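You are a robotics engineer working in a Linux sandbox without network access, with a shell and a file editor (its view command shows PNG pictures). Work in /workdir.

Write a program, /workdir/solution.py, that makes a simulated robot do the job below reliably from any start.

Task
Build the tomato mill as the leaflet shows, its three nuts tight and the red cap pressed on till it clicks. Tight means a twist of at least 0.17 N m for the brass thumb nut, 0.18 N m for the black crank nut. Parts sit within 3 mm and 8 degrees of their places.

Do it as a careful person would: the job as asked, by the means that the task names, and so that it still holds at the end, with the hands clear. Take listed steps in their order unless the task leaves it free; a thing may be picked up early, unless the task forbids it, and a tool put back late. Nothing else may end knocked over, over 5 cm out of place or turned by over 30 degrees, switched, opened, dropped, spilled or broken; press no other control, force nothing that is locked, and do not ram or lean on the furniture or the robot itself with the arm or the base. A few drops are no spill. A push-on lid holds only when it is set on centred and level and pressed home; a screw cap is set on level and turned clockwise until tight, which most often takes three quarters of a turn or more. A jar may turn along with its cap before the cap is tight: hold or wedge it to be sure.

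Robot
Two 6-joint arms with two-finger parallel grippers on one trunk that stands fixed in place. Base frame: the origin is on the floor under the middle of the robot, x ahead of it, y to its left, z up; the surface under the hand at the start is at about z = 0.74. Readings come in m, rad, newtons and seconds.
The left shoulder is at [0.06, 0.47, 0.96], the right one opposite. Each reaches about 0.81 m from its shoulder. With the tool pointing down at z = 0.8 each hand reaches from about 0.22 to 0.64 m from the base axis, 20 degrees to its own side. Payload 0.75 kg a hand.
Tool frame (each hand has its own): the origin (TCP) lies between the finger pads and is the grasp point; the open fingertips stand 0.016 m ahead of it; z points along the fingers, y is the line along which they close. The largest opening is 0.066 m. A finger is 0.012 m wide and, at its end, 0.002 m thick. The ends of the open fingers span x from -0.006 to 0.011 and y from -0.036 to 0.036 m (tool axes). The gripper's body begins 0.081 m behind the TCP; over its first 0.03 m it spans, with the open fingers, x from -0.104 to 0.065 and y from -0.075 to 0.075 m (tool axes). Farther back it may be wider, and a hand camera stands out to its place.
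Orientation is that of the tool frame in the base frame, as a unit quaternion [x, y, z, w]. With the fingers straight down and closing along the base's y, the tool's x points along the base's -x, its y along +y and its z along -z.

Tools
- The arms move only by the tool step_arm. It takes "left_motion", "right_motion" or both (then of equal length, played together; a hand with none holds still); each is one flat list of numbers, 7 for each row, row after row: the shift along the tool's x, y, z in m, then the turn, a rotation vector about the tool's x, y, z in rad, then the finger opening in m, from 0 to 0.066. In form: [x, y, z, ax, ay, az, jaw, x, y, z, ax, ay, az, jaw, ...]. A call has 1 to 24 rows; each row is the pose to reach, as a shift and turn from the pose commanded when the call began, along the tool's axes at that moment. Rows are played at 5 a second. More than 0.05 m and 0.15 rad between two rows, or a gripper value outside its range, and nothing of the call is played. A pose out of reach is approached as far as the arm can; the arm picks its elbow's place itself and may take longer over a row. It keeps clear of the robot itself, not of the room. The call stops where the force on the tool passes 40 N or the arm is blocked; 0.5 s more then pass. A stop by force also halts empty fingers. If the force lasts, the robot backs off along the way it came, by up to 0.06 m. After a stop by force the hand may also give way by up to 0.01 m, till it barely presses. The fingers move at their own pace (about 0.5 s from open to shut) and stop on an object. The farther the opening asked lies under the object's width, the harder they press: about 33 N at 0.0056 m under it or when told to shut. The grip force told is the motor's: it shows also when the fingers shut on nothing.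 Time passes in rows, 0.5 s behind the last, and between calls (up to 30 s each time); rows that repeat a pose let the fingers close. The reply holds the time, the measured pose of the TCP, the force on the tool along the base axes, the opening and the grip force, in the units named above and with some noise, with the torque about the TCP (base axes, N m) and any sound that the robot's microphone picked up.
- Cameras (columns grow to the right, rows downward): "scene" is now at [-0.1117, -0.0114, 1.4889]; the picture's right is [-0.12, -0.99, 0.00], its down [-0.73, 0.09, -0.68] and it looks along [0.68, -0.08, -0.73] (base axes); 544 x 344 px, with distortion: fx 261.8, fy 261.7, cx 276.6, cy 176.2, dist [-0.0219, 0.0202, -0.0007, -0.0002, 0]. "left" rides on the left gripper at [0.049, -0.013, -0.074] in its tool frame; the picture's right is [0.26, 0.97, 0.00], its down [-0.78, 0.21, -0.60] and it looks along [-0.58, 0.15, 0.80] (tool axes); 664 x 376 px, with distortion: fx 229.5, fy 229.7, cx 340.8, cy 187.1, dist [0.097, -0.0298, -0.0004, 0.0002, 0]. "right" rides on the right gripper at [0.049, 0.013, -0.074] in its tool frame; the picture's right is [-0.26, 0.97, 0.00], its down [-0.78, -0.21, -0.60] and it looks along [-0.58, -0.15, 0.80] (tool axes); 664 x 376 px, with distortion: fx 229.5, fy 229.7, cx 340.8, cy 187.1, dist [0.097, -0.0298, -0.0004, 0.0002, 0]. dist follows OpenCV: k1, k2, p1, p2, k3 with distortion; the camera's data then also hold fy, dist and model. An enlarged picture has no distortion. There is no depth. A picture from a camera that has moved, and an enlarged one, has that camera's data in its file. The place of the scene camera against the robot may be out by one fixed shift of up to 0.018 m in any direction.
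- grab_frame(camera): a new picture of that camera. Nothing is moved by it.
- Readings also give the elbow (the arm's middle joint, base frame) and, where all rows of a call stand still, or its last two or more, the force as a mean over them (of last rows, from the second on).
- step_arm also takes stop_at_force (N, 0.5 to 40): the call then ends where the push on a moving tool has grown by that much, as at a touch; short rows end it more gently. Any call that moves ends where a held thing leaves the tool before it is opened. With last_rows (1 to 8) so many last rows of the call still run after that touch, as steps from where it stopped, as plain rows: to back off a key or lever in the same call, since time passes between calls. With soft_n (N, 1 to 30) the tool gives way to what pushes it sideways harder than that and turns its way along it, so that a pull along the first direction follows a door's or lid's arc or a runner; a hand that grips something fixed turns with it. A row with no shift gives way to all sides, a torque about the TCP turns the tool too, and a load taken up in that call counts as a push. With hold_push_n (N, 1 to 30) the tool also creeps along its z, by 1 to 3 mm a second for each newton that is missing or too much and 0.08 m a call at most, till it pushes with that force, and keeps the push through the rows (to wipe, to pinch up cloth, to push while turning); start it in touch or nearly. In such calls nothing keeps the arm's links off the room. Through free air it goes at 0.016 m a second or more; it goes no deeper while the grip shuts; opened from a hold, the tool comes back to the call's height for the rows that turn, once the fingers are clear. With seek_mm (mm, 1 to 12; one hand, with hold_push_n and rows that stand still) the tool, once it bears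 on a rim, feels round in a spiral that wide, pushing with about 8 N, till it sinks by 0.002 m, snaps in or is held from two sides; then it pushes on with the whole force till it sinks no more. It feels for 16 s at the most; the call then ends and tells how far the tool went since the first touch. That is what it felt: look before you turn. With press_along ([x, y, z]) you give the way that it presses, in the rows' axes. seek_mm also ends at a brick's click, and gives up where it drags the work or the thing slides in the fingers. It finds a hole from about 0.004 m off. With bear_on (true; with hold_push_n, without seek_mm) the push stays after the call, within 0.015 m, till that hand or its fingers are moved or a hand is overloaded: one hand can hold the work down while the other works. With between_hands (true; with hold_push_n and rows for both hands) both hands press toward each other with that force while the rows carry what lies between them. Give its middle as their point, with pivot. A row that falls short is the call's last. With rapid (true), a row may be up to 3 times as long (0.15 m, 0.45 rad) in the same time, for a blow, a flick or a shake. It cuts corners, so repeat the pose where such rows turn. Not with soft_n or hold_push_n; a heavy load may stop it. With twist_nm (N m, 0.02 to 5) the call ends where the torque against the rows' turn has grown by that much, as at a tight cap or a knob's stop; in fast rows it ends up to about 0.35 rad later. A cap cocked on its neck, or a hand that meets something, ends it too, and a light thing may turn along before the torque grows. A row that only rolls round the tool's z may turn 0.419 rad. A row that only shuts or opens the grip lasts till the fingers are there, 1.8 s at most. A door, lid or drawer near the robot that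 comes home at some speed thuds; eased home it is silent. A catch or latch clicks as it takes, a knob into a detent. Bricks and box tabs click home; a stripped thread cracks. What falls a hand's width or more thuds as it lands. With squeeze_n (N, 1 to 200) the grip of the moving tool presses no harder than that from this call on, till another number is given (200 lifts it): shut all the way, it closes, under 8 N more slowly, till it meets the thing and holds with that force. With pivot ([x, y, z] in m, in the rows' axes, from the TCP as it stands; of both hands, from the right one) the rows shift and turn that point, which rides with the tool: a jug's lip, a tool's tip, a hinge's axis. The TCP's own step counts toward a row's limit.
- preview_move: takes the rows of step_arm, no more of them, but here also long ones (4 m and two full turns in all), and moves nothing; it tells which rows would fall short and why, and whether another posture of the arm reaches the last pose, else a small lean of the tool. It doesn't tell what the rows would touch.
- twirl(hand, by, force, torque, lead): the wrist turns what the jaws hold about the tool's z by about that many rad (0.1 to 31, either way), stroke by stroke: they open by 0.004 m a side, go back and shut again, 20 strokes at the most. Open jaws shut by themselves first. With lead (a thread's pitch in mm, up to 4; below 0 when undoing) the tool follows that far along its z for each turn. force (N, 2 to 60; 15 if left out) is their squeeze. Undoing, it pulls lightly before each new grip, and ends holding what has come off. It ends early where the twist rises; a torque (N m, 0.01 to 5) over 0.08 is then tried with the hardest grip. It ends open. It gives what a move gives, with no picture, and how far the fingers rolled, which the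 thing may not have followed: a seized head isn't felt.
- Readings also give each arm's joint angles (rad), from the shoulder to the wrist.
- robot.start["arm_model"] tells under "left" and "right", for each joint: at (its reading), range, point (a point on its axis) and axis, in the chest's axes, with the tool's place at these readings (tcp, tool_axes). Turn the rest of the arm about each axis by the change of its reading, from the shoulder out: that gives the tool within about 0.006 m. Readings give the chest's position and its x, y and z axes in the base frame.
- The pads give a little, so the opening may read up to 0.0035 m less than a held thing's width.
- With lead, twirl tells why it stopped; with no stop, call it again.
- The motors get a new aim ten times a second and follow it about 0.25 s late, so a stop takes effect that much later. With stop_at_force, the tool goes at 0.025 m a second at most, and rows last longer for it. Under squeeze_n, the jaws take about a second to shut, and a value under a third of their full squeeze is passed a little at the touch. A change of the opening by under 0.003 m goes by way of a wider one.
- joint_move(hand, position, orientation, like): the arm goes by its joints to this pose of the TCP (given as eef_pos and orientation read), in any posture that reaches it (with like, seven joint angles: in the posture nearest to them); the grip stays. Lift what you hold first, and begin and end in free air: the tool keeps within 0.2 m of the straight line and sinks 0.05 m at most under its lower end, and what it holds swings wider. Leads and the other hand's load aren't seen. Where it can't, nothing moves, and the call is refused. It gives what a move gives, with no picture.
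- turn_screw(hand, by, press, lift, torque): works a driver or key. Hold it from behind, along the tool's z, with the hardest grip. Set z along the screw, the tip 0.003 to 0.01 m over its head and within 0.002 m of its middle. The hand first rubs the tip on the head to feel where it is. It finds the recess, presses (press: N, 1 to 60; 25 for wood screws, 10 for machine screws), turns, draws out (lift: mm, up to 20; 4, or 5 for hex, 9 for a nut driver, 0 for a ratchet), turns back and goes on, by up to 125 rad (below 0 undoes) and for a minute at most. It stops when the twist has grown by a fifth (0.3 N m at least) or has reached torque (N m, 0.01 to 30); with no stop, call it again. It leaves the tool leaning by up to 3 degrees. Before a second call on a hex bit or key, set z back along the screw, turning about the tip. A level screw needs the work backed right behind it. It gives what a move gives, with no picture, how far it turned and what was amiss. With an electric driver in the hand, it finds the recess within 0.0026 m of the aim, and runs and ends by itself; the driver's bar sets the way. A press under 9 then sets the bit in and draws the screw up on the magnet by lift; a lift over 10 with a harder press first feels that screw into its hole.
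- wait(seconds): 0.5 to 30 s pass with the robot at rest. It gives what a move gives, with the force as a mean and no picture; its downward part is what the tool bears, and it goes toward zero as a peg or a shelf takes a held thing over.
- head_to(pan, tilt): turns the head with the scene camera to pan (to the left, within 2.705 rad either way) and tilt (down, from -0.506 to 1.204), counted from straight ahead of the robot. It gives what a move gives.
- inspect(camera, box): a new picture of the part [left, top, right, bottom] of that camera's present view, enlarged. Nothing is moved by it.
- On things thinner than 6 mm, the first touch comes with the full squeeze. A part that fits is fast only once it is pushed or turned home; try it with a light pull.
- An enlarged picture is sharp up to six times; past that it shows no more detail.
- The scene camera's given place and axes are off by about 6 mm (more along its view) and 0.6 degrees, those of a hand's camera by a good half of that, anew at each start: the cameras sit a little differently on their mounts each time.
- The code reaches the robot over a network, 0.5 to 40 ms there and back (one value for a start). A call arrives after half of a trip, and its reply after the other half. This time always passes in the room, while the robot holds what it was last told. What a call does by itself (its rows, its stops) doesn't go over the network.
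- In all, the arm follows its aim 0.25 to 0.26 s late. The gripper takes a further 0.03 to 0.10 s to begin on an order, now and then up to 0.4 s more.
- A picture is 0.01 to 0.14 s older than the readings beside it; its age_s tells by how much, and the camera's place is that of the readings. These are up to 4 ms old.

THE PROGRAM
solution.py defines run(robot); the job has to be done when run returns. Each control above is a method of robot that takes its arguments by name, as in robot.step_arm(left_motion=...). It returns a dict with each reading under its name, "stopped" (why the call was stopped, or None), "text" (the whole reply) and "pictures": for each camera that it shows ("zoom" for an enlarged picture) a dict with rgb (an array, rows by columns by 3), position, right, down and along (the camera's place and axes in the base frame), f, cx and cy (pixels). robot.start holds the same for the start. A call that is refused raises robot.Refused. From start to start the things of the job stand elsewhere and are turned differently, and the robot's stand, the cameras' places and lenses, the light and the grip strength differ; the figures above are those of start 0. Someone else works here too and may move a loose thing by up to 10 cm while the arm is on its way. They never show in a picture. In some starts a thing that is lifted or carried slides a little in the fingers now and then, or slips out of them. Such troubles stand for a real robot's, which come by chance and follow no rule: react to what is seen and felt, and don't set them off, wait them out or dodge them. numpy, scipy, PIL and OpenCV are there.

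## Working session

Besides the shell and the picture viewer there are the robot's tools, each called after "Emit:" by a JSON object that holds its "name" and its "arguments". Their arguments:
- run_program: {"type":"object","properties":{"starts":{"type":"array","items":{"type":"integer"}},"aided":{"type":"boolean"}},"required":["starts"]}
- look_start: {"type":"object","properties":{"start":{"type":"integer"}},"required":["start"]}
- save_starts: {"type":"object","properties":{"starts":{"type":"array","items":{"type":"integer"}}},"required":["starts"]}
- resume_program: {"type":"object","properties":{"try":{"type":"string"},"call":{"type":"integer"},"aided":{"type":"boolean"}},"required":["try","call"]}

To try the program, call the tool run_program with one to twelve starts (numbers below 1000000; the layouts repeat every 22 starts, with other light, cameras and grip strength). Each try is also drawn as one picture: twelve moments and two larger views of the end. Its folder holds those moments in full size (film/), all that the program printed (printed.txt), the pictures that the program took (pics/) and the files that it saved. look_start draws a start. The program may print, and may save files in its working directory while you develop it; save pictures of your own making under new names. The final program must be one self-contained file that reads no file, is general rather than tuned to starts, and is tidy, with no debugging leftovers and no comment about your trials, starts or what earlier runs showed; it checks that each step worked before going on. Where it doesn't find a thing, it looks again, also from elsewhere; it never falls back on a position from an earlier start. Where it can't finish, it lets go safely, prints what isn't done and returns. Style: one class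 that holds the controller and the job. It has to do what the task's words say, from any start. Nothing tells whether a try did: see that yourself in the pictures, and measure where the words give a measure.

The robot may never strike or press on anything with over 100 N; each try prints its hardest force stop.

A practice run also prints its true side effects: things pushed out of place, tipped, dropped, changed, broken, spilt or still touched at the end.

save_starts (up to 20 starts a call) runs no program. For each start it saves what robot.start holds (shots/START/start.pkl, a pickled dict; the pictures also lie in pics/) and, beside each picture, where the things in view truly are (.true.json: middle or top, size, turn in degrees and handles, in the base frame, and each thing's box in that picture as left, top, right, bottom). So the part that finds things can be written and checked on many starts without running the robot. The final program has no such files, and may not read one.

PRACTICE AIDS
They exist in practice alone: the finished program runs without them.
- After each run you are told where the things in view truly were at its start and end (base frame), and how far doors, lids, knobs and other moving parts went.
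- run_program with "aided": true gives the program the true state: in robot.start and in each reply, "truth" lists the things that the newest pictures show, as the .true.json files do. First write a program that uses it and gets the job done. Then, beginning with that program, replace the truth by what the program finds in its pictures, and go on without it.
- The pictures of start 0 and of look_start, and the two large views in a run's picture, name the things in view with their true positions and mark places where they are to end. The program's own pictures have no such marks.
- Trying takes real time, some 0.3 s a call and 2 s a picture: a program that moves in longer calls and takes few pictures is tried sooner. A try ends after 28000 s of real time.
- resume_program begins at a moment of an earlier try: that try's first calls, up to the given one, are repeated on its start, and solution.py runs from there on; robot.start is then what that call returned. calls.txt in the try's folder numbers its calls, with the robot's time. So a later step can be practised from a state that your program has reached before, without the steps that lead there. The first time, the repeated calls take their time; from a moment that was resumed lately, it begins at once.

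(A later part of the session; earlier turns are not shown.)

Emit:
{"name": "run_program", "arguments": {"starts": [93,110,111,113,116,118,119,122,124,125,129]}}

```text
start 93: the program ran to its end; ended at 1494 s after 1085 calls; force stops 0; side effects: none; picture: runs/039_start93/film.png
truly, at the start (base frame, m): tomato mill stand middle [0.468, 0.038, 0.819], turned 89.0 degrees; sauce bowl middle [0.381, 0.278, 0.766], turned 117.0 degrees; mill hopper middle [0.348, -0.214, 0.773], turned 85.0 degrees; sieve disc middle [0.476, 0.492, 0.75], turned 41.0 degrees; mill rotor middle [0.563, 0.303, 0.786], turned -8.0 degrees; mill bridge middle [0.312, 0.017, 0.745], turned -63.0 degrees; mill crank middle [0.489, -0.335, 0.767], turned 36.0 degrees; wooden grip middle [0.571, -0.173, 0.758], turned 29.0 degrees; brass thumb nut middle [0.369, 0.44, 0.746], turned 53.0 degrees; brass thumb nut middle [0.68, -0.264, 0.746], turned -131.0 degrees; black crank nut middle [0.513, -0.163, 0.747], turned 114.0 degrees; red grip cap middle [0.599, -0.062, 0.747], turned -156.0 degrees
truly, at the end (base frame, m): tomato mill stand middle [0.378, -0.029, 0.819], turned 91.0 degrees; sauce bowl middle [0.378, -0.031, 0.78], turned 45.0 degrees; mill hopper middle [0.379, -0.029, 0.845], turned 91.0 degrees; sieve disc middle [0.379, -0.03, 0.825], turned 50.0 degrees; mill rotor middle [0.379, -0.028, 0.865], turned -1.0 degrees; mill bridge middle [0.379, -0.028, 0.883], turned -89.0 degrees; mill crank middle [0.378, 0.002, 0.917], turned 91.0 degrees; wooden grip middle [0.376, 0.032, 0.916], turned 87.0 degrees; brass thumb nut middle [0.376, 0.065, 0.894], turned 144.0 degrees; brass thumb nut middle [0.38, -0.123, 0.894], turned -55.0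 degrees; black crank nut middle [0.379, -0.027, 0.907], turned 155.0 degrees; red grip cap middle [0.377, 0.033, 0.942], turned -134.0 degrees
The mill is built.

start 110: the program ran to its end; ended at 1444 s after 1069 calls; force stops 0; side effects: none; picture: runs/039_start110/film.png
truly, at the start (base frame, m): tomato mill stand middle [0.459, -0.091, 0.819], turned -96.0 degrees; sauce bowl middle [0.392, 0.136, 0.766], turned -88.0 degrees; mill hopper middle [0.367, -0.386, 0.773], turned -83.0 degrees; sieve disc middle [0.417, 0.336, 0.75], turned 123.0 degrees; mill rotor middle [0.618, 0.056, 0.786], turned -159.0 degrees; mill bridge middle [0.332, -0.085, 0.745], turned -96.0 degrees; mill crank middle [0.628, -0.112, 0.767], turned -90.0 degrees; wooden grip middle [0.267, -0.139, 0.758], turned -94.0 degrees; brass thumb nut middle [0.287, 0.172, 0.746], turned 144.0 degrees; brass thumb nut middle [0.612, -0.241, 0.746], turned -87.0 degrees; black crank nut middle [0.619, -0.397, 0.747], turned 97.0 degrees; red grip cap middle [0.532, -0.341, 0.747], turned 61.0 degrees; tomato mill leaflet middle [0.813, -0.192, 0.873], turned -94.0 degrees
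truly, at the end (base frame, m): tomato mill stand middle [0.375, -0.047, 0.819], turned -57.0 degrees; sauce bowl middle [0.376, -0.047, 0.78], turned -76.0 degrees; mill hopper middle [0.376, -0.047, 0.845], turned 123.0 degrees; sieve disc middle [0.376, -0.048, 0.825], turned 125.0 degrees; mill rotor middle [0.375, -0.047, 0.865], turned -151.0 degrees; mill bridge middle [0.375, -0.047, 0.883], turned -57.0 degrees; mill crank middle [0.358, -0.022, 0.917], turned 122.0 degrees; wooden grip middle [0.342, 0.003, 0.916], turned -139.0 degrees; brass thumb nut middle [0.323, 0.032, 0.894], turned -91.0 degrees; brass thumb nut middle [0.426, -0.125, 0.894], turned 37.0 degrees; black crank nut middle [0.374, -0.046, 0.907], turned 60.0 degrees; red grip cap middle [0.342, 0.004, 0.942], turned 86.0 degrees
The mill is built.

start 111: the program ran to its end; ended at 1565 s after 1168 calls; force stops 0; side effects: none; picture: runs/039_start111/film.png
truly, at the start (base frame, m): tomato mill stand middle [0.461, -0.147, 0.819], turned -75.0 degrees; sauce bowl middle [0.4, 0.127, 0.766], turned 108.0 degrees; mill hopper middle [0.357, -0.406, 0.773], turned 8.0 degrees; sieve disc middle [0.478, 0.294, 0.75], turned 44.0 degrees; mill rotor middle [0.55, 0.116, 0.786], turned -97.0 degrees; mill bridge middle [0.306, -0.146, 0.745], turned -85.0 degrees; mill crank middle [0.561, -0.345, 0.767], turned 82.0 degrees; wooden grip middle [0.645, 0.017, 0.758], turned -61.0 degrees; brass thumb nut middle [0.654, 0.227, 0.746], turned 144.0 degrees; brass thumb nut middle [0.627, -0.136, 0.746], turned -52.0 degrees; black crank nut middle [0.639, -0.513, 0.747], turned 94.0 degrees; red grip cap middle [0.627, -0.463, 0.747], turned -169.0 degrees
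truly, at the end (base frame, m): tomato mill stand middle [0.373, -0.056, 0.819], turned -54.0 degrees; sauce bowl middle [0.373, -0.057, 0.78], turned 124.0 degrees; mill hopper middle [0.374, -0.056, 0.845], turned 126.0 degrees; sieve disc middle [0.374, -0.057, 0.825], turned -69.0 degrees; mill rotor middle [0.373, -0.057, 0.865], turned -145.0 degrees; mill bridge middle [0.373, -0.057, 0.883], turned -53.0 degrees; mill crank middle [0.356, -0.033, 0.918], turned 126.0 degrees; wooden grip middle [0.338, -0.01, 0.917], turned -133.0 degrees; brass thumb nut middle [0.318, 0.02, 0.894], turned -92.0 degrees; brass thumb nut middle [0.428, -0.132, 0.894], turned 165.0 degrees; black crank nut middle [0.373, -0.056, 0.907], turned 41.0 degrees; red grip cap middle [0.338, -0.009, 0.943], turned -102.0 degrees
The mill is built.

start 113: the program ran to its end; ended at 1536 s after 1113 calls; force stops 0; side effects: none; picture: runs/039_start113/film.png
truly, at the start (base frame, m): tomato mill stand middle [0.446, -0.003, 0.819], turned -95.0 degrees; sauce bowl middle [0.334, 0.289, 0.766], turned -167.0 degrees; mill hopper middle [0.354, -0.349, 0.773], turned -99.0 degrees; sieve disc middle [0.594, 0.339, 0.75], turned -62.0 degrees; mill rotor middle [0.592, 0.202, 0.786], turned -168.0 degrees; mill bridge middle [0.308, -0.04, 0.745], turned -101.0 degrees; mill crank middle [0.582, -0.213, 0.767], turned -90.0 degrees; wooden grip middle [0.585, 0.075, 0.758], turned -79.0 degrees; brass thumb nut middle [0.423, 0.462, 0.746], turned -4.0 degrees; brass thumb nut middle [0.392, -0.167, 0.746], turned 11.0 degrees; black crank nut middle [0.559, -0.001, 0.747], turned -34.0 degrees; red grip cap middle [0.526, -0.309, 0.747], turned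 80.0 degrees
truly, at the end (base frame, m): tomato mill stand middle [0.363, -0.031, 0.819], turned -46.0 degrees; sauce bowl middle [0.363, -0.033, 0.78], turned 137.0 degrees; mill hopper middle [0.363, -0.031, 0.845], turned 134.0 degrees; sieve disc middle [0.364, -0.032, 0.825], turned -107.0 degrees; mill rotor middle [0.363, -0.031, 0.865], turned 133.0 degrees; mill bridge middle [0.363, -0.031, 0.883], turned 134.0 degrees; mill crank middle [0.341, -0.01, 0.918], turned 135.0 degrees; wooden grip middle [0.32, 0.011, 0.916], turned -100.0 degrees; brass thumb nut middle [0.297, 0.036, 0.894], turned 61.0 degrees; brass thumb nut middle [0.428, -0.099, 0.894], turned 154.0 degrees; black crank nut middle [0.361, -0.03, 0.907], turned -48.0 degrees; red grip cap middle [0.319, 0.011, 0.942], turned -144.0 degrees
Trouble: the second brass nut is not where it was
The mill is built.

start 116: the program ran to its end; ended at 1632 s after 1221 calls; force stops 0; side effects: none; picture: runs/039_start116/film.png
truly, at the start (base frame, m): tomato mill stand middle [0.531, -0.205, 0.819], turned -10.0 degrees; sauce bowl middle [0.389, 0.027, 0.766], turned -121.0 degrees; mill hopper middle [0.309, -0.441, 0.773], turned 120.0 degrees; sieve disc middle [0.562, 0.267, 0.75], turned 164.0 degrees; mill rotor middle [0.558, 0.055, 0.786], turned -119.0 degrees; mill bridge middle [0.253, -0.093, 0.745], turned -99.0 degrees; mill crank middle [0.608, -0.461, 0.767], turned -50.0 degrees; wooden grip middle [0.354, -0.134, 0.758], turned 93.0 degrees; brass thumb nut middle [0.346, 0.187, 0.746], turned 58.0 degrees; brass thumb nut middle [0.343, -0.259, 0.746], turned 44.0 degrees; black crank nut middle [0.526, -0.593, 0.747], turned -32.0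 degrees; red grip cap middle [0.541, -0.032, 0.747], turned -177.0 degrees
truly, at the end (base frame, m): tomato mill stand middle [0.376, -0.038, 0.819], turned -42.0 degrees; sauce bowl middle [0.376, -0.039, 0.78], turned -102.0 degrees; mill hopper middle [0.376, -0.038, 0.845], turned -42.0 degrees; sieve disc middle [0.377, -0.039, 0.825], turned 118.0 degrees; mill rotor middle [0.376, -0.038, 0.865], turned -129.0 degrees; mill bridge middle [0.377, -0.037, 0.883], turned 138.0 degrees; mill crank middle [0.353, -0.018, 0.917], turned 139.0 degrees; wooden grip middle [0.331, 0.002, 0.916], turned -18.0 degrees; brass thumb nut middle [0.306, 0.025, 0.894], turned 171.0 degrees; brass thumb nut middle [0.446, -0.101, 0.894], turned 169.0 degrees; black crank nut middle [0.375, -0.037, 0.907], turned -26.0 degrees; red grip cap middle [0.33, 0.002, 0.942], turned 1.0 degrees
The mill is built.

start 118: the program ran to its end; ended at 1539 s after 1133 calls; force stops 0; side effects: none; picture: runs/039_start118/film.png
truly, at the start (base frame, m): tomato mill stand middle [0.539, 0.039, 0.819], turned 131.0 degrees; sauce bowl middle [0.301, 0.413, 0.766], turned 18.0 degrees; mill hopper middle [0.352, -0.19, 0.773], turned -4.0 degrees; sieve disc middle [0.475, 0.477, 0.75], turned 53.0 degrees; mill rotor middle [0.405, 0.273, 0.786], turned 81.0 degrees; mill bridge middle [0.283, 0.113, 0.745], turned -76.0 degrees; mill crank middle [0.352, -0.331, 0.767], turned 56.0 degrees; wooden grip middle [0.514, 0.332, 0.758], turned -87.0 degrees; brass thumb nut middle [0.625, 0.377, 0.746], turned -69.0 degrees; brass thumb nut middle [0.327, -0.031, 0.746], turned 173.0 degrees; black crank nut middle [0.427, -0.379, 0.747], turned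 -19.0 degrees; red grip cap middle [0.45, 0.192, 0.747], turned 22.0 degrees
truly, at the end (base frame, m): tomato mill stand middle [0.36, -0.031, 0.819], turned 133.0 degrees; sauce bowl middle [0.36, -0.032, 0.78], turned -57.0 degrees; mill hopper middle [0.361, -0.032, 0.845], turned -47.0 degrees; sieve disc middle [0.36, -0.033, 0.825], turned -44.0 degrees; mill rotor middle [0.36, -0.032, 0.865], turned 133.0 degrees; mill bridge middle [0.36, -0.032, 0.883], turned -47.0 degrees; mill crank middle [0.338, -0.011, 0.918], turned 134.0 degrees; wooden grip middle [0.317, 0.01, 0.916], turned -135.0 degrees; brass thumb nut middle [0.295, 0.038, 0.894], turned 4.0 degrees; brass thumb nut middle [0.424, -0.1, 0.894], turned 6.0 degrees; black crank nut middle [0.358, -0.031, 0.907], turned -67.0 degrees; red grip cap middle [0.317, 0.011, 0.942], turned -35.0 degrees
The mill is built.

start 119: the program ran to its end; ended at 1520 s after 1104 calls; force stops 0; side effects: none; picture: runs/039_start119/film.png
truly, at the start (base frame, m): tomato mill stand middle [0.453, 0.063, 0.819], turned 96.0 degrees; sauce bowl middle [0.34, 0.316, 0.766], turned -63.0 degrees; mill hopper middle [0.4, -0.243, 0.773], turned 66.0 degrees; sieve disc middle [0.496, 0.312, 0.75], turned -93.0 degrees; mill rotor middle [0.62, -0.009, 0.786], turned 31.0 degrees; mill bridge middle [0.353, 0.025, 0.745], turned -90.0 degrees; mill crank middle [0.694, -0.181, 0.767], turned -146.0 degrees; wooden grip middle [0.597, 0.278, 0.758], turned -99.0 degrees; brass thumb nut middle [0.277, 0.514, 0.746], turned -75.0 degrees; brass thumb nut middle [0.307, -0.023, 0.746], turned 56.0 degrees; black crank nut middle [0.604, -0.33, 0.747], turned -71.0 degrees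; red grip cap middle [0.616, -0.423, 0.747], turned -55.0 degrees
truly, at the end (base frame, m): tomato mill stand middle [0.355, -0.022, 0.819], turned 136.0 degrees; sauce bowl middle [0.356, -0.022, 0.78], turned -68.0 degrees; mill hopper middle [0.356, -0.021, 0.845], turned 136.0 degrees; sieve disc middle [0.357, -0.022, 0.825], turned -134.0 degrees; mill rotor middle [0.356, -0.022, 0.865], turned 43.0 degrees; mill bridge middle [0.355, -0.022, 0.883], turned -45.0 degrees; mill crank middle [0.334, -0.001, 0.918], turned 135.0 degrees; wooden grip middle [0.313, 0.02, 0.916], turned -142.0 degrees; brass thumb nut middle [0.288, 0.044, 0.894], turned -31.0 degrees; brass thumb nut middle [0.423, -0.087, 0.894], turned 112.0 degrees; black crank nut middle [0.355, -0.021, 0.907], turned -81.0 degrees; red grip cap middle [0.312, 0.02, 0.942], turned 53.0 degrees
The mill is built.

start 122: the program ran to its end; ended at 1440 s after 1064 calls; force stops 0; side effects: none; picture: runs/039_start122/film.png
truly, at the start (base frame, m): tomato mill stand middle [0.418, -0.058, 0.819], turned -84.0 degrees; sauce bowl middle [0.281, 0.147, 0.766], turned 175.0 degrees; mill hopper middle [0.38, -0.505, 0.773], turned -14.0 degrees; sieve disc middle [0.369, 0.3, 0.75], turned 88.0 degrees; mill rotor middle [0.488, 0.248, 0.786], turned -171.0 degrees; mill bridge middle [0.239, -0.054, 0.745], turned -97.0 degrees; mill crank middle [0.478, -0.264, 0.767], turned -170.0 degrees; wooden grip middle [0.579, -0.21, 0.758], turned 156.0 degrees; brass thumb nut middle [0.275, 0.309, 0.746], turned 119.0 degrees; brass thumb nut middle [0.538, -0.092, 0.746], turned 76.0 degrees; black crank nut middle [0.301, -0.145, 0.747], turned -113.0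 degrees; red grip cap middle [0.491, -0.321, 0.747], turned -158.0 degrees
truly, at the end (base frame, m): tomato mill stand middle [0.38, -0.043, 0.819], turned -85.0 degrees; sauce bowl middle [0.38, -0.044, 0.78], turned 110.0 degrees; mill hopper middle [0.38, -0.042, 0.845], turned 95.0 degrees; sieve disc middle [0.38, -0.043, 0.825], turned -17.0 degrees; mill rotor middle [0.38, -0.042, 0.865], turned 97.0 degrees; mill bridge middle [0.38, -0.042, 0.883], turned -85.0 degrees; mill crank middle [0.375, -0.012, 0.917], turned 97.0 degrees; wooden grip middle [0.372, 0.018, 0.916], turned -173.0 degrees; brass thumb nut middle [0.371, 0.051, 0.894], turned -107.0 degrees; brass thumb nut middle [0.389, -0.137, 0.894], turned -162.0 degrees; black crank nut middle [0.379, -0.041, 0.907], turned -31.0 degrees; red grip cap middle [0.372, 0.018, 0.942], turned -160.0 degrees
The mill is built.

start 124: the program ran to its end; ended at 1546 s after 1132 calls; force stops 0; side effects: none; picture: runs/039_start124/film.png
truly, at the start (base frame, m): tomato mill stand middle [0.457, 0.055, 0.819], turned -90.0 degrees; sauce bowl middle [0.338, 0.314, 0.766], turned 162.0 degrees; mill hopper middle [0.433, -0.281, 0.773], turned 142.0 degrees; sieve disc middle [0.455, 0.486, 0.75], turned 177.0 degrees; mill rotor middle [0.5, 0.259, 0.786], turned -175.0 degrees; mill bridge middle [0.339, -0.035, 0.745], turned -80.0 degrees; mill crank middle [0.631, -0.072, 0.767], turned 23.0 degrees; wooden grip middle [0.583, 0.068, 0.758], turned -99.0 degrees; brass thumb nut middle [0.615, 0.274, 0.746], turned 69.0 degrees; brass thumb nut middle [0.643, -0.282, 0.746], turned -66.0 degrees; black crank nut middle [0.607, -0.143, 0.747], turned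 92.0 degrees; red grip cap middle [0.427, -0.126, 0.747], turned -102.0 degrees
truly, at the end (base frame, m): tomato mill stand middle [0.368, -0.022, 0.819], turned -109.0 degrees; sauce bowl middle [0.368, -0.02, 0.78], turned 91.0 degrees; mill hopper middle [0.368, -0.021, 0.845], turned -110.0 degrees; sieve disc middle [0.368, -0.022, 0.825], turned 68.0 degrees; mill rotor middle [0.368, -0.021, 0.865], turned 159.0 degrees; mill bridge middle [0.369, -0.021, 0.883], turned -109.0 degrees; mill crank middle [0.378, 0.008, 0.917], turned 71.0 degrees; wooden grip middle [0.387, 0.037, 0.916], turned -94.0 degrees; brass thumb nut middle [0.399, 0.067, 0.894], turned 149.0 degrees; brass thumb nut middle [0.337, -0.11, 0.894], turned 43.0 degrees; black crank nut middle [0.369, -0.019, 0.907], turned 85.0 degrees; red grip cap middle [0.387, 0.037, 0.942], turned 144.0 degrees
Trouble: the right arm was stopped: stopped in row 14 (right hand): the held thing left the tool; the commanded pose is now the measured one
Trouble: the left arm was stopped: stopped in row 10 (left hand): the held thing left the tool; the commanded pose is now the measured one
The mill is built.

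start 125: the program ran to its end; ended at 198 s after 144 calls; force stops 0; side effects: none; picture: runs/039_start125/film.png
truly, at the start (base frame, m): tomato mill stand middle [0.468, -0.165, 0.819], turned -106.0 degrees; sauce bowl middle [0.299, 0.111, 0.766], turned -158.0 degrees; mill hopper middle [0.409, -0.469, 0.773], turned 2.0 degrees; sieve disc middle [0.47, 0.124, 0.75], turned -102.0 degrees; mill rotor middle [0.629, -0.127, 0.786], turned 113.0 degrees; mill bridge middle [0.331, -0.09, 0.745], turned 100.0 degrees; mill crank middle [0.61, -0.363, 0.767], turned -95.0 degrees; wooden grip middle [0.635, -0.239, 0.758], turned 49.0 degrees; brass thumb nut middle [0.485, 0.213, 0.746], turned -69.0 degrees; brass thumb nut middle [0.314, -0.273, 0.746], turned 122.0 degrees; black crank nut middle [0.391, -0.609, 0.747], turned -27.0 degrees; red grip cap middle [0.577, 0.066, 0.747], turned -108.0 degrees
truly, at the end (base frame, m): tomato mill stand middle [0.468, -0.165, 0.819], turned -106.0 degrees; sauce bowl middle [0.361, 0.249, 0.766], turned -145.0 degrees; mill hopper middle [0.409, -0.469, 0.773], turned 2.0 degrees; sieve disc middle [0.47, 0.124, 0.75], turned -102.0 degrees; mill rotor middle [0.629, -0.127, 0.786], turned 113.0 degrees; mill bridge middle [0.586, -0.552, 0.745], turned 30.0 degrees; mill crank middle [0.61, -0.363, 0.767], turned -95.0 degrees; wooden grip middle [0.635, -0.239, 0.758], turned 49.0 degrees; brass thumb nut middle [0.485, 0.213, 0.746], turned -69.0 degrees; brass thumb nut middle [0.314, -0.273, 0.746], turned 122.0 degrees; black crank nut middle [0.391, -0.609, 0.747], turned -27.0 degrees; red grip cap middle [0.577, 0.066, 0.747], turned -108.0 degrees
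Trouble: the right arm cannot reach [ 0.623 -0.534  0.806]
Trouble: the right arm cannot reach [ 0.623 -0.534  0.806]
Trouble: the right arm cannot reach [ 0.623 -0.534  0.806]
Trouble: the right arm cannot reach [ 0.623 -0.534  0.806]
Trouble: the right arm cannot reach [ 0.623 -0.534  0.807]
Trouble: the right arm cannot reach [ 0.623 -0.534  0.807]
Trouble: the right arm cannot reach [ 0.623 -0.534  0.807]
Trouble: the right arm cannot reach [ 0.622 -0.535  0.801]
Trouble: the right arm cannot reach [ 0.622 -0.535  0.802]
Trouble: the right arm cannot reach [ 0.622 -0.535  0.802]
Giving up: the right arm cannot reach [ 0.622 -0.535  0.802]
Not done: bowl, hopper, sieve, rotor, bridge, first brass nut, second brass nut, crank, black nut, grip, cap, last turn of the crank

start 129: the program ran to its end; ended at 1532 s after 1119 calls; force stops 0; side effects: none; picture: runs/039_start129/film.png
truly, at the start (base frame, m): tomato mill stand middle [0.445, -0.094, 0.819], turned -88.0 degrees; sauce bowl middle [0.341, 0.169, 0.766], turned -120.0 degrees; mill hopper middle [0.398, -0.465, 0.773], turned 100.0 degrees; sieve disc middle [0.567, 0.356, 0.75], turned -134.0 degrees; mill rotor middle [0.582, 0.213, 0.786], turned -171.0 degrees; mill bridge middle [0.299, -0.141, 0.745], turned -96.0 degrees; mill crank middle [0.603, 0.052, 0.767], turned 157.0 degrees; wooden grip middle [0.34, 0.017, 0.758], turned 13.0 degrees; brass thumb nut middle [0.609, -0.038, 0.746], turned 135.0 degrees; brass thumb nut middle [0.576, -0.234, 0.746], turned 73.0 degrees; black crank nut middle [0.556, -0.45, 0.747], turned -178.0 degrees; red grip cap middle [0.495, -0.276, 0.747], turned 18.0 degrees
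truly, at the end (base frame, m): tomato mill stand middle [0.347, -0.054, 0.819], turned -46.0 degrees; sauce bowl middle [0.348, -0.056, 0.78], turned -110.0 degrees; mill hopper middle [0.347, -0.053, 0.845], turned -46.0 degrees; sieve disc middle [0.347, -0.054, 0.825], turned 12.0 degrees; mill rotor middle [0.347, -0.054, 0.865], turned -137.0 degrees; mill bridge middle [0.347, -0.055, 0.883], turned 135.0 degrees; mill crank middle [0.327, -0.034, 0.918], turned 134.0 degrees; wooden grip middle [0.306, -0.014, 0.918], turned 50.0 degrees; brass thumb nut middle [0.412, -0.122, 0.894], turned -169.0 degrees; brass thumb nut middle [0.282, 0.013, 0.894], turned -117.0 degrees; black crank nut middle [0.347, -0.054, 0.907], turned 144.0 degrees; red grip cap middle [0.306, -0.013, 0.944], turned 61.0 degrees
Trouble: the grip is not where it was
The mill is built.
```

```bash
cd /workdir; tail -32 runs/039_start125/calls.txt | cut -c1-230; cat src/j_move.py
```

```text
113 174.3 s step_arm
114 176.1 s step_arm
115 176.9 s step_arm
116 177.6 s joint_move
117 178.3 s step_arm
118 179.1 s step_arm
119 179.8 s joint_move
120 180.5 s step_arm
121 181.2 s step_arm
122 181.9 s joint_move
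123 182.6 s step_arm
124 183.3 s step_arm
125 184.0 s joint_move
126 184.8 s step_arm
127 185.5 s step_arm
128 186.2 s joint_move
129 186.9 s step_arm
130 187.6 s step_arm
131 188.3 s joint_move
132 189.0 s step_arm
133 189.8 s step_arm
134 190.5 s joint_move
135 191.2 s step_arm
136 191.9 s step_arm
137 192.6 s joint_move
138 193.3 s step_arm
139 194.0 s step_arm
140 194.8 s joint_move
141 195.5 s step_arm
142 196.2 s step_arm
143 196.9 s joint_move
144 197.6 s step_arm
    # ------------------------------------------------------------ moving

    def drive_terms(self, hand, q, way, push=np.zeros(3)):
        """What a joint's lag behind its aim grows with: its load, a constant, and the way that it moves."""
        loads = self.loads(hand, q, push)
        return np.c_[loads, np.ones(6), way * (1 + 0.36 * np.abs(loads))]

    def aim_for(self, hand, q, way, push=np.zeros(3)):
        """The aim that brings the joints to the readings q: it lies beyond by the sag and the friction."""
        return q + (self.drive_terms(hand, q, way, push) * self.arms[hand].drive).sum(axis=1)

    def send(self, hand, aims, **options):
        """Plays one row for each aim of the joints."""
        arm = self.arms[hand]
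        for i in range(0, len(aims), 24):
            back = inv(forward(hand, arm.aim))
            steps = [back @ forward(hand, aim) for aim in aims[i:i + 24]]
            rows = [float(value) for T in steps for value in (*T[:3, 3], *rotvec(T[:3, :3]), arm.jaw)]
            try:
                reply = self.read(self.robot.step_arm(**{hand + '_motion': rows}, **options))
            except self.robot.Refused as refusal:
                raise Trouble('the %s arm refused to move: %s' % (hand, refusal))
            arm.aim = arm.q if reply['stopped'] else aims[i:i + 24][-1]
            if reply['stopped']:
                break
        return reply

    def lead(self, hand, aims, free=False):
        """Goes through aims in short enough rows. In free air a last flick of the roll frees the wrist."""
        rows = [self.arms[hand].aim]
        for aim in aims + ([aims[-1] - FLICK, aims[-1] + FLICK, aims[-1]] if free else []):
            step = twist(forward(hand, rows[-1]), forward(hand, aim))
            rows += list(np.linspace(rows[-1], aim, int(max(norm(step[:3]) / 0.046, norm(step[3:]) / 0.14)) + 2)[1:])
        return self.send(hand, rows[1:])

    def play(self, hand, path, free=True):
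        """Leads a hand through a list of joint readings."""
        arm = self.arms[hand]
        first, steps = arm.q, np.diff([arm.q] + path, axis=0)
        ways = np.sign(steps) * (np.abs(steps) > 2e-4)
        reply = self.lead(hand, [self.aim_for(hand, q, way) for q, way in zip(path, ways)], free)
        if free and not reply['stopped'] and arm.force[2] < BEARING:
            self.learn_drive(hand, ways[-1], np.abs(arm.q - first) < 4e-4)
        return reply

    def learn_drive(self, hand, way, stuck):
        """Refines the sag and friction of the wrist and each moved joint from how far short of their aim they lie."""
        arm = self.arms[hand]
        terms, lag = self.drive_terms(hand, arm.q, way), arm.aim - arm.q + way * stuck * ~WRIST * 1.5e-3
        for j in np.flatnonzero(WRIST | (way != 0)):
            doubt = arm.drive_doubt[j] + DRIVE_DRIFT
            gain = doubt @ terms[j] / (terms[j] @ doubt @ terms[j] + DRIVE_NOISE ** 2)
            arm.drive[j] += gain * np.clip(lag[j] - terms[j] @ arm.drive[j], -0.008, 0.008)
            arm.drive_doubt[j] = doubt - np.outer(gain, terms[j] @ doubt)
        arm.drive[:, 2] = np.clip(arm.drive[:, 2], 0, 0.012)

    def renew_aim(self, hand):
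        """Sets the robot's command to the aim again; a touch or a limit may have shifted it unnoticed."""
        aim = self.arms[hand].aim
        T = forward(hand, aim)
        with suppress(self.robot.Refused):
            self.read(self.robot.joint_move(hand=hand, position=T[:3, 3].tolist(), like=np.insert(aim, 2, 0).tolist(),
                                            orientation=Rotation.from_matrix(T[:3, :3]).as_quat().tolist()))

    def in_steps(self, hand, corners, pace):
        """Joint readings along straight joint moves between corners, with the tool at most pace apart."""
        path = []
        for a, b in zip(corners, corners[1:]):
            T = [forward(hand, q) for q in np.linspace(a, b, 4)]
            steps = np.array([twist(A, B) for A, B in zip(T, T[1:])])
            path += list(np.linspace(a, b, int(3 * max(norm(steps[:, :3]).max() / pace,
                                                       norm(steps[:, 3:]).max() / 0.13)) + 2)[1:])
        return path

    def unhindered(self, hand, reply):
        if reply['stopped']:
            raise Trouble('the %s arm was stopped: %s' % (hand, reply['stopped']))
        return reply

    def run_through(self, hand, path, free=True):
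        """Plays a path that should meet nothing."""
        return self.unhindered(hand, self.play(hand, path, free))

    def follow(self, hand, corners):
        """Moves an arm through corners in joint space."""
        self.run_through(hand, self.in_steps(hand, corners, 0.025 if self.arms[hand].held else 0.04), False)
        self.renew_aim(hand)

    def reachable(self, hand, T):
        q = self.joints(hand, T)
        if q is None:
            raise Trouble('the %s arm cannot reach %s' % (hand, T[:3, 3].round(3)))
        return q

    def travel(self, hand, goal):
        """Takes the tool to a pose by a planned way, with the other arm out of the way."""
        self.follow(hand, self.route(hand, self.reachable(hand, goal)))

    def park(self, hand):
        if np.abs(self.arms[hand].q - PARKED).max() > 0.1:
            self.follow(hand, self.route(hand, PARKED))

    def post_camera(self, hand, part, focus, least_dip):
        """Brings a free hand to where its camera sees a part."""
        self.set_jaw(hand, OPEN)
        self.follow(hand, self.route(hand, self.choose_lookout(hand, part, focus, least_dip)))

    def line(self, hand, goal, pace):
        """Joint readings that lead the tool straight to a pose."""
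        start = self.tool(hand)
        way = twist(start, goal)
        count = int(max(norm(way[:3]) / pace, norm(way[3:]) / 0.08)) + 1
        return [self.reachable(hand, nudged(start, way * (i + 1) / count)) for i in range(count)]

    def glide(self, hand, goal, pace=0.01, free=True):
        """Moves the tool straight to a pose."""
        return self.run_through(hand, self.line(hand, goal, pace), free)

    def loosen(self, hand):
        """Rocks every joint a little, which teaches the controller their friction."""
        for sign in (1, 1, -1, -1, 1, -1):
            self.play(hand, [self.arms[hand].q + sign * 0.012 * np.array([1, 1, -1, 1, 1, 1])])

    def miss(self, hand, goal, points):
        """How far the tool is off a goal, in units of the finest steps, and how the joints change that.

        It is counted at points given in the tool's frame, and as a turn."""
        T = self.tool(hand)
        A = np.vstack([lever(T[:3, 3], p)[:3] / FINE[:3, None] / len(points) ** 0.5 for p in apply(T, points)]
                      + [np.eye(6)[3:] / FINE[3:, None]])
        return A @ twist(T, goal), A @ jacobian(hand, self.arms[hand].q + self.arms[hand].error[:6])

    def correction(self, hand, goal, points):
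        """Joint readings nearer to a goal; small errors are left to the wrist, which sticks the least."""
        miss, J = self.miss(hand, goal, points)
        options = []
        for large in product((0, 1), repeat=3):
            used = J * [*large, 1, 1, 1]
            step = np.linalg.solve(used.T @ used + 400 * np.eye(6), used.T @ miss)
            options.append((norm(miss - used @ step) ** 2 + 2.5 * sum(large), self.arms[hand].q + step))
        return min(options, key=lambda option: option[0])[1]

    def settle(self, hand, goal, slack, points=(PADS,), free=True):
        """Brings the tool to a nearby pose, within slack times the finest steps it can make."""
        for tries in range(7):
            if np.abs(self.miss(hand, goal, points)[0]).max() < slack:
                return
            if free and self.arms[hand].force[2] > BEARING:
                goal = shift(MM * Z) @ goal
            if free and tries == 3:
                self.renew_aim(hand)
            self.run_through(hand, [self.correction(hand, goal, points)], free)

    def steer(self, hand, goals, points, step=np.zeros(6), free=False):
        """The aims of the large joints go on by a step, and the wrist leads the tool through nearby goals."""
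        arm, aims = self.arms[hand], []
        last, gain = arm.q, 0.7 if len(goals) == 1 else 1.0
        for goal in goals:
            miss, J = self.miss(hand, goal, points)
            turn = np.linalg.solve(J[:, 3:].T @ J[:, 3:] + 400 * np.eye(3), J[:, 3:].T @ miss)
            q = arm.q + step + np.r_[0, 0, 0, gain * turn]
            aims.append(np.where(WRIST, self.aim_for(hand, q, np.clip((q - last) / 0.002, -1, 1)), arm.aim + step))
            last = q
        self.unhindered(hand, self.lead(hand, aims, free))
        if free:
            self.learn_drive(hand, np.zeros(6), False)

    def push_down(self, hand, q, push):
        """Aims so that the tool, held up at the joint readings q, presses down with about this force."""
        way = np.sign(-jacobian(hand, q)[2].round(1))
        self.unhindered(hand, self.send(hand, [self.aim_for(hand, q, way, -push * Z)]))

    def relax(self, hand):
        """Takes the push out of an arm."""
        self.play(hand, [self.arms[hand].q], False)
        self.renew_aim(hand)

    def roll(self, hand, to, jaw, pace=0.41, **options):
        """Sets the fingers, then turns only the last joint, clockwise as the angle rises."""
        arm = self.arms[hand]
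        arm.jaw, to = jaw, SIDE[hand] * to
        rolls = np.linspace(arm.aim[5], to, int(abs(to - arm.aim[5]) / pace) + 2)
        return self.send(hand, [np.r_[arm.aim[:5], roll] for roll in rolls], **options)

    def set_jaw(self, hand, opening):
        self.arms[hand].jaw = float(np.clip(opening, 0, OPEN))
        return self.send(hand, [self.arms[hand].aim])
```

View /workdir/runs/039_start125/film.png

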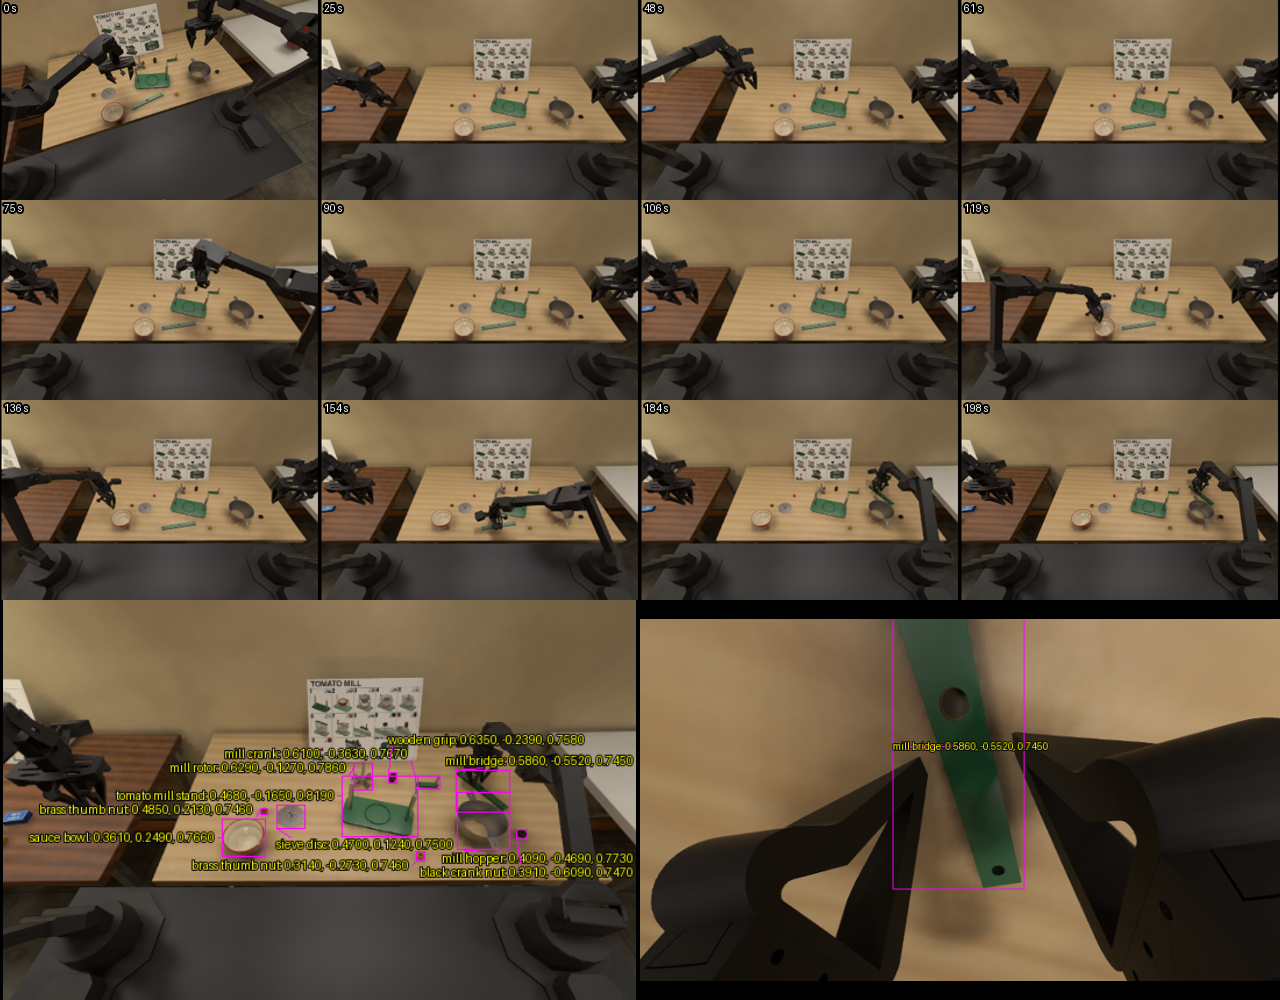

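```bash
cd /workdir; sed -n 1,150p src/k_hands.py; sed -n 1,135p src/i_plan.py
```

```text
    # ------------------------------------------------------------ taking and placing

    def take_hold(self, part, hand, grasp):
        """Closes a hand on a part, looking at it on the way."""
        arm = self.arms[hand]
        self.set_jaw(hand, grasp.opening)
        self.travel(hand, backed(part.pose @ grasp.pose))
        expected = part.pose
        if not self.observe(self.close_up(hand, part, 0.025), part, [0] + [TABLE_SLIP] * (not part.mounted)):
            raise Astray(part, 'is not where it was')
        if norm(twist(expected, part.pose)[:3]) > 0.008:
            raise Trouble('the %s lies a little elsewhere' % part.name)
        self.observe_all(self.snap(hand))
        self.glide(hand, backed(part.pose @ grasp.pose, 0.02))
        if not self.look_at(hand, part):
            raise Astray(part, 'is not where it was')
        self.settle(hand, backed(part.pose @ grasp.pose, 0.012), 4)
        self.glide(hand, part.pose @ grasp.pose, 0.004)
        self.settle(hand, part.pose @ grasp.pose, 2.5)
        if norm(apply(self.tool(hand), PADS) - apply(part.pose @ grasp.pose, PADS)) > 0.0045:
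            self.deck_margin += 0.003 * (self.deck_gap(hand, arm.q, arm.opening) < 0.01)
            raise Trouble('the %s hand does not get to the %s' % (hand, part.name))
        self.set_jaw(hand, 0)
        if not grasp.width - 0.005 < arm.opening < grasp.width + 0.004:
            raise Astray(part, 'is not between the fingers')

    def pick(self, part, hand, grasp):
        """Takes a part and lifts it."""
        arm = self.arms[hand]
        self.park(OTHER[hand])
        self.take_hold(part, hand, grasp)
        # Closing centres the part between the pads and turns a flat one along them.
        part.source, lift = part.pose, SEATS[part.name].clear * MM if part.mounted else LIFT
        seen, planned = inv(self.tool(hand)) @ part.pose, inv(grasp.pose)
        move = twist(planned @ shift(apply(grasp.pose, PADS)), seen @ shift(apply(grasp.pose, PADS)))
        part.hand, part.in_hand, part.mounted = hand, nudged(planned, move * [1, 0, 1, 0, 1, 0], PADS), False
        arm.held = part
        self.forget(part.slot, HELD_DOUBTS[0])
        if part.kind == 'hopper':
            # Its own hand's camera sees the round rim alone, not how far round the tabs are.
            axis = part.in_hand[:3, 2]
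            turn = np.radians(3) * np.r_[np.cross(axis, PADS - part.in_hand[:3, 3]), axis]
            self.covariance[part.slot, part.slot] += np.outer(turn, turn)
        self.glide(hand, shift(lift * Z) @ self.tool(hand), 0.006)
        self.look_at_held(hand)

    def haul(self, hand, by):
        """Slides what the hand has hold of over the table, bearing some of its weight; gives the way it has come."""
        arm, start, width = self.arms[hand], self.tool(hand), self.arms[hand].opening
        come, pull = np.zeros(3), 4.0
        for _ in range(30):
            way = unit(by - come)
            q = self.joints(hand, shift(come + 0.008 * way) @ start)
            if q is None or (by - come) @ unit(by) < 0.005 or pull > 24 or arm.opening < width - 0.003:
                break
            aim = self.aim_for(hand, q, np.sign(q - arm.q), pull * way + min(6 + 0.5 * pull, 14) * Z)
            aim[0] = np.clip(aim[0], arm.q[0] - WAIST_LEAD, arm.q[0] + WAIST_LEAD)
            self.lead(hand, list(np.linspace(arm.aim, aim, 3)[1:]))
            last, come = come, (self.tool(hand) - start)[:3, 3] * [1, 1, 0]
            pull += np.interp((come - last) @ way, (0.003, 0.008, 0.02), (2, 0, -2))
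        self.relax(hand)
        return (self.tool(hand) - start)[:3, 3] * [1, 1, 0]

    def let_go(self, hand, opening):
        arm = self.arms[hand]
        arm.held.hand, arm.held = None, None
        self.set_jaw(hand, opening)

    def withdraw(self, hand):
        self.glide(hand, backed(self.tool(hand)), 0.007)

    def look_at_held(self, hand):
        """Measures how the part sits in the fingers; gives the picture."""
        part = self.arms[hand].held
        picture = self.close_up(hand, part)
        if not self.observe(picture, part, HELD_DOUBTS):
            raise Trouble('the %s does not show in the fingers' % part.name)
        return picture

    def holding(self, hand, T):
        """The tool's pose that gives its part the pose T."""
        return T @ inv(self.arms[hand].held.in_hand)

    def put_down(self, hand, target, opening):
        """Sets the held part down on the table."""
        part = self.arms[hand].held
        self.travel(hand, self.holding(hand, shift(LIFT * Z) @ target))
        self.look_at_held(hand)
        self.glide(hand, self.holding(hand, shift(0.003 * Z) @ target), 0.006)
        self.glide(hand, self.holding(hand, shift(-0.0025 * Z) @ target), 0.002, free=False)
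        self.let_go(hand, opening)
        self.lay(part, part.pose, 2)
        self.withdraw(hand)
        if not self.look_at(hand, part):
            raise Astray(part, 'did not stay where it was put')

    def seat(self, part):
        """The pose in which a part belongs in the mill."""
        seat = SEATS[part.name]
        support = self.parts[seat.support].pose
        if seat.support == 'crank':
            return support @ shift(np.array(seat.place) * MM)
        yaw, along = heading(support[:3, 0]), heading(self.parts['stand'].pose[:3, 0])
        yaw = {'rotor': along, 'crank': along + wrap(yaw - along, np.pi / 2)}.get(part.kind, yaw)
        return pose(rot_z(yaw), support[:3, 3] + rot_z(yaw) @ np.array(seat.place) * MM)

    def look_at_seat(self, hand):
        """Measures the held part and the mill beneath it from both hands, and a large part from the head too."""
        part = self.arms[hand].held
        self.observe_mill(self.look_at_held(hand))
        for camera in ['scene'] * (KINDS[part.kind].radius > 0.05) + [OTHER[hand]]:
            picture = self.close_up(camera, part, 0.02)
            self.observe_mill(picture)
            # The tip of the rotor's shaft, which is all that shows of it in the hopper, tells nothing of its tilt.
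            sunk = part.kind == 'rotor' and self.height(part) < 0.05
            self.observe(picture, part, [0] if sunk else [0, HELD_DOUBTS[1]])

    def height(self, part):
        """How far the highest of a part's mating points is above its place."""
        points = np.array(SEATS[part.name].points) * MM
        return (apply(part.pose, points) - points)[:, 2].max() - self.seat(part)[2, 3]

    def mating(self, part):
        """A held part's mating points in the tool's frame."""
        return apply(part.in_hand, np.array(SEATS[part.name].points) * MM)

    def offset(self, hand, goal):
        """How far the worst of the held part's mating points lies to the side of its way in."""
        points = self.mating(self.arms[hand].held)
        return norm((apply(goal(0), points) - apply(self.tool(hand), points))[:, :2]).max()

    def approach(self, hand, turn):
        """Carries the held part over the mill and posts the other hand's camera; gives its goal by height."""
        part, other, stand = self.arms[hand].held, OTHER[hand], self.parts['stand']

        def goal(height, aside=np.zeros(3), yaw=0.0):
            return self.holding(hand, shift(aside) @ self.seat(part) @ turn @ spin(yaw) @ shift(height * Z))

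        seat, kind = SEATS[part.name], KINDS[part.kind]
        self.travel(hand, goal(seat.clear * MM))
        outcomes = [self.observe_mill(self.head_view())]
        focus = apply(self.seat(part), ((seat.entry + seat.points[0][2] / 2) * MM + kind.height / 2 - 0.02) * Z)
        self.post_camera(other, part, focus, 0.5 if kind.radius > 0.05 else 0.3)
        outcomes.append(self.observe_mill(self.snap(other, apply(stand.pose, 0.11 * Z), 0.13)))
        outcomes.append(self.observe_mill(self.snap(hand)))
        if not any(any(outcome.values()) for outcome in outcomes):
            raise Astray(stand, 'is not where it was')
        if part.kind == 'hopper' and abs(self.face_tabs([self.close_up(eye, part) for eye in ('scene', other)])) > 0.2:
            raise Trouble('the hopper is not turned as it seemed')
        self.look_at_seat(hand)
    # ------------------------------------------------------------ planning

    def balls(self, hand, q, opening, load=None):
        """Balls (x, y, z, radius) that cover an arm from the elbow on, and a load given in the tool's frame."""
        finger = FINGER_BALLS + [0, opening / 2, 0, 0]
        balls = np.vstack([finger, finger * [1, -1, 1, 1], BODY_BALLS] + [load] * (load is not None))
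        elbow, wrist = chain(hand, q)[2][2:4]
        return np.vstack([np.c_[apply(self.tool(hand, q), balls[:, :3]), balls[:, 3]],
                          np.c_[np.linspace(wrist, elbow, 7), np.full(7, 0.045)]])

    def obstacles(self, without=None, site=None):
        """Kind and pose of all parts but one; with a site, as they will be when that one's turn comes."""
        poses = {part.name: part.pose for part in self.parts.values() if part is not without and part.pose is not None}
        if site is not None:
            names = list(PARTS)
            poses.update({name: site @ shift(built_place(name)) for name in names[:names.index(without.name)]
                          if not self.parts[name].mounted})
        return [(PARTS[name], T) for name, T in poses.items()]

    def clearance(self, hand, path, opening, obstacles, load=None, other=None):
        """For each posture of a path, the gap between the arm and the room, the obstacles and other balls."""
        balls = np.array([self.balls(hand, q, opening, load) for q in path])
        P, r = balls[..., :3].reshape(-1, 3), balls[..., 3].ravel()
        gap = np.min([distance(shape, P) for shape in self.furniture] + [P[:, 2] - TABLE], axis=0) - r
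        for kind, T in obstacles:
            near = norm(P - middle_of(kind, T)) - r < girth(kind) + 0.04
            if near.any():
                gap[near] = np.minimum(gap[near], distance(SHAPES[kind], apply(inv(T), P[near])) - r[near])
        near = np.zeros(len(P), bool) if other is None else norm(P - other[-10, :3]) < 0.3
        if near.any():
            gap[near] = np.minimum(gap[near], (norm(P[near, None] - other[:, :3]) - other[:, 3]).min(axis=1) - r[near])
        return (gap * nimbleness(r)).reshape(len(path), -1).min(axis=1)

    def route(self, hand, goal):
        """The corners of a clear way through joint space from where the arm is to the goal."""
        arm = self.arms[hand]
        load, other = None, self.balls(OTHER[hand], self.arms[OTHER[hand]].q, self.arms[OTHER[hand]].opening)
        if arm.held:
            load = part_balls(arm.held.shape)
            load[:, :3] = apply(arm.held.in_hand, load[:, :3])

        def raised(q, k):
            return q + k * (RAISED - q) * [0, 1, 1, 1, 1, 0]

        random = np.random.default_rng(0)
        options = [[]] + [[raised(arm.q, a), raised(goal, b)] for a, b in product((0.3, 0.6, 1.0), repeat=2)]
        options += [[raised(q, random.uniform(0, 1)) + random.normal(0, [0.15, 0.15, 0.15, 0.2, 0.3, 0.6])
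                     for q in (arm.q, goal)] for _ in range(40)]
        best = np.inf, None
        for count, vias in enumerate(options):
            if best[0] < 0.2 + 0.03 * count:
                break
            corners = [arm.q] + [np.clip(q, JOINT_LOW, JOINT_HIGH) for q in vias] + [goal]
            path = [arm.q] + self.in_steps(hand, corners, 0.018)
            gaps = self.clearance(hand, path, arm.opening, self.obstacles(arm.held), load, other)
            steps = np.arange(len(path))
            wanted = np.minimum(0.03, np.minimum(gaps[0] + 0.003 * steps, gaps[-1] + 0.003 * steps[::-1]))
            cost = 0.003 * len(path) + np.sum((np.maximum(wanted - gaps, 0) / 0.012) ** 2)
            if cost < best[0] and np.all(gaps > np.minimum(wanted, 0.012) - 0.006):
                best = cost, corners
        if best[1] is None:
            raise Trouble('the %s arm finds no clear way' % hand)
        return best[1]

    def ease(self, hand, places, ways, height):
        """Postures and their cost for each place of a part and each of the grasps ways.

        The hand has to come from the stand-off and to hold the part at the given height above its place."""
        T = places[..., None, :, :] @ np.array([grasp.pose for grasp in ways])
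        T = np.stack([T, backed(T), shift(height * Z) @ T], axis=-3)
        offsets, flex, base, tip, _ = np.split(self.arms[hand].error, ERROR_GROUPS)
        paths = inverse(hand, shift(-base) @ T @ shift(-tip)) - offsets - flex * joint_loads(hand, RAISED)
        return paths, posture_cost(paths).max(axis=-1)

    def deck_gap(self, hand, q, opening):
        """The room between a hand and the deck as the robot reckons it, which holds the hand back from there."""
        balls = self.balls(hand, q, opening)
        P = apply(forward(hand, q) @ inv(self.tool(hand, q)), balls[:, :3])
        return min(distance(DECK, P) - balls[:, 3]) - self.deck_margin

    def crowding(self, hand, path, opening, obstacles, kind, T):
        """The cost of the room that a hand lacks along a path that begins at a part with the pose T."""
        gap = min(self.clearance(hand, path[:1], opening, [(kind, T)] * bool(kind) + obstacles)[0],
                  self.deck_gap(hand, path[0], opening))
        if gap > 0.003:
            gap = min(gap, self.clearance(hand, path[1:], opening, obstacles).min())
        return np.interp(gap, (0.003, 0.005, 0.007, 0.015), (12, 8, 1, 0)) if gap > 0.003 else np.inf

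    def best_place(self, hand, grasp, kind, places, paths, costs, obstacles):
        """The cost and the pose of that one of a part's like poses at which a grasp works best."""
        least, place = np.inf, None
        for i in np.argsort(costs):
            if costs[i] < least - 0.1:
                cost = costs[i] + self.crowding(hand, paths[i], grasp.opening, obstacles, kind, places[i])
                least, place = (cost, places[i]) if cost < least else (least, place)
        return least, place

    def best_costs(self, hand, part, places, ways, height, obstacles):
        """The cost of each of the grasps ways at the best of a part's like poses."""
        paths, costs = self.ease(hand, places, ways, height)
        return np.array([self.best_place(hand, grasp, part.kind, places, paths[:, i], costs[:, i], obstacles)[0]
                         for i, grasp in enumerate(ways)])

    def fitters(self, part):
        """The hands that may mount a part: one of them has to hold the crank against the black nut."""
        return [self.worker] if part.kind == 'black' else list(SIDE)

    def transfer(self, part, source, targets, ways, obstacles, final=False):
        """The best way for one hand to carry a part to one of some places, on the table or finally in the mill.

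        None if there is no way; else its turn leads from the first of the targets to the part's new pose."""
        sources = source @ spins(KINDS[part.kind].turn)
        ends, options, best = (sources[sources[:, 2, :3] @ source[2, :3] > 0.8], targets), [], None
        for hand in (self.fitters(part) if final else SIDE) if ways else ():
            eased = (self.ease(hand, ends[0], ways, LIFT),
                     self.ease(hand, ends[1], ways, SEATS[part.name].clear * MM if final else LIFT))
            options += [(grasp.cost + sum(cost[:, i].min() for _, cost in eased), hand, grasp,
                         [(paths[:, i], cost[:, i]) for paths, cost in eased]) for i, grasp in enumerate(ways)]
        for hope, hand, grasp, eased in sorted(options, key=lambda option: option[0]):
            if hope >= (best.cost - 0.2 if best else np.inf):
                break
            second, end = self.best_place(hand, grasp, part.kind, ends[1], *eased[1], obstacles)
            if end is not None:
                first, start = self.best_place(hand, grasp, part.kind, ends[0], *eased[0], obstacles)
                if grasp.cost + first + second < (best.cost if best else np.inf):
                    best = Transfer(grasp.cost + first + second, hand,
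                                    grasp._replace(pose=inv(source) @ start @ grasp.pose),
                                    inv(targets[0]) @ end @ inv(start) @ source)
        return best

    def gap_to(self, kind, T, a, b):
        """How far the footprint of a part at the pose T lies from that of the stand with its spine from a to b."""
        gap = np.min([gap_to_line(p, a, b) for p in np.linspace(*spine(kind, T), 7)], axis=0)
        return gap - KINDS[kind].half_width - KINDS['stand'].half_width
```

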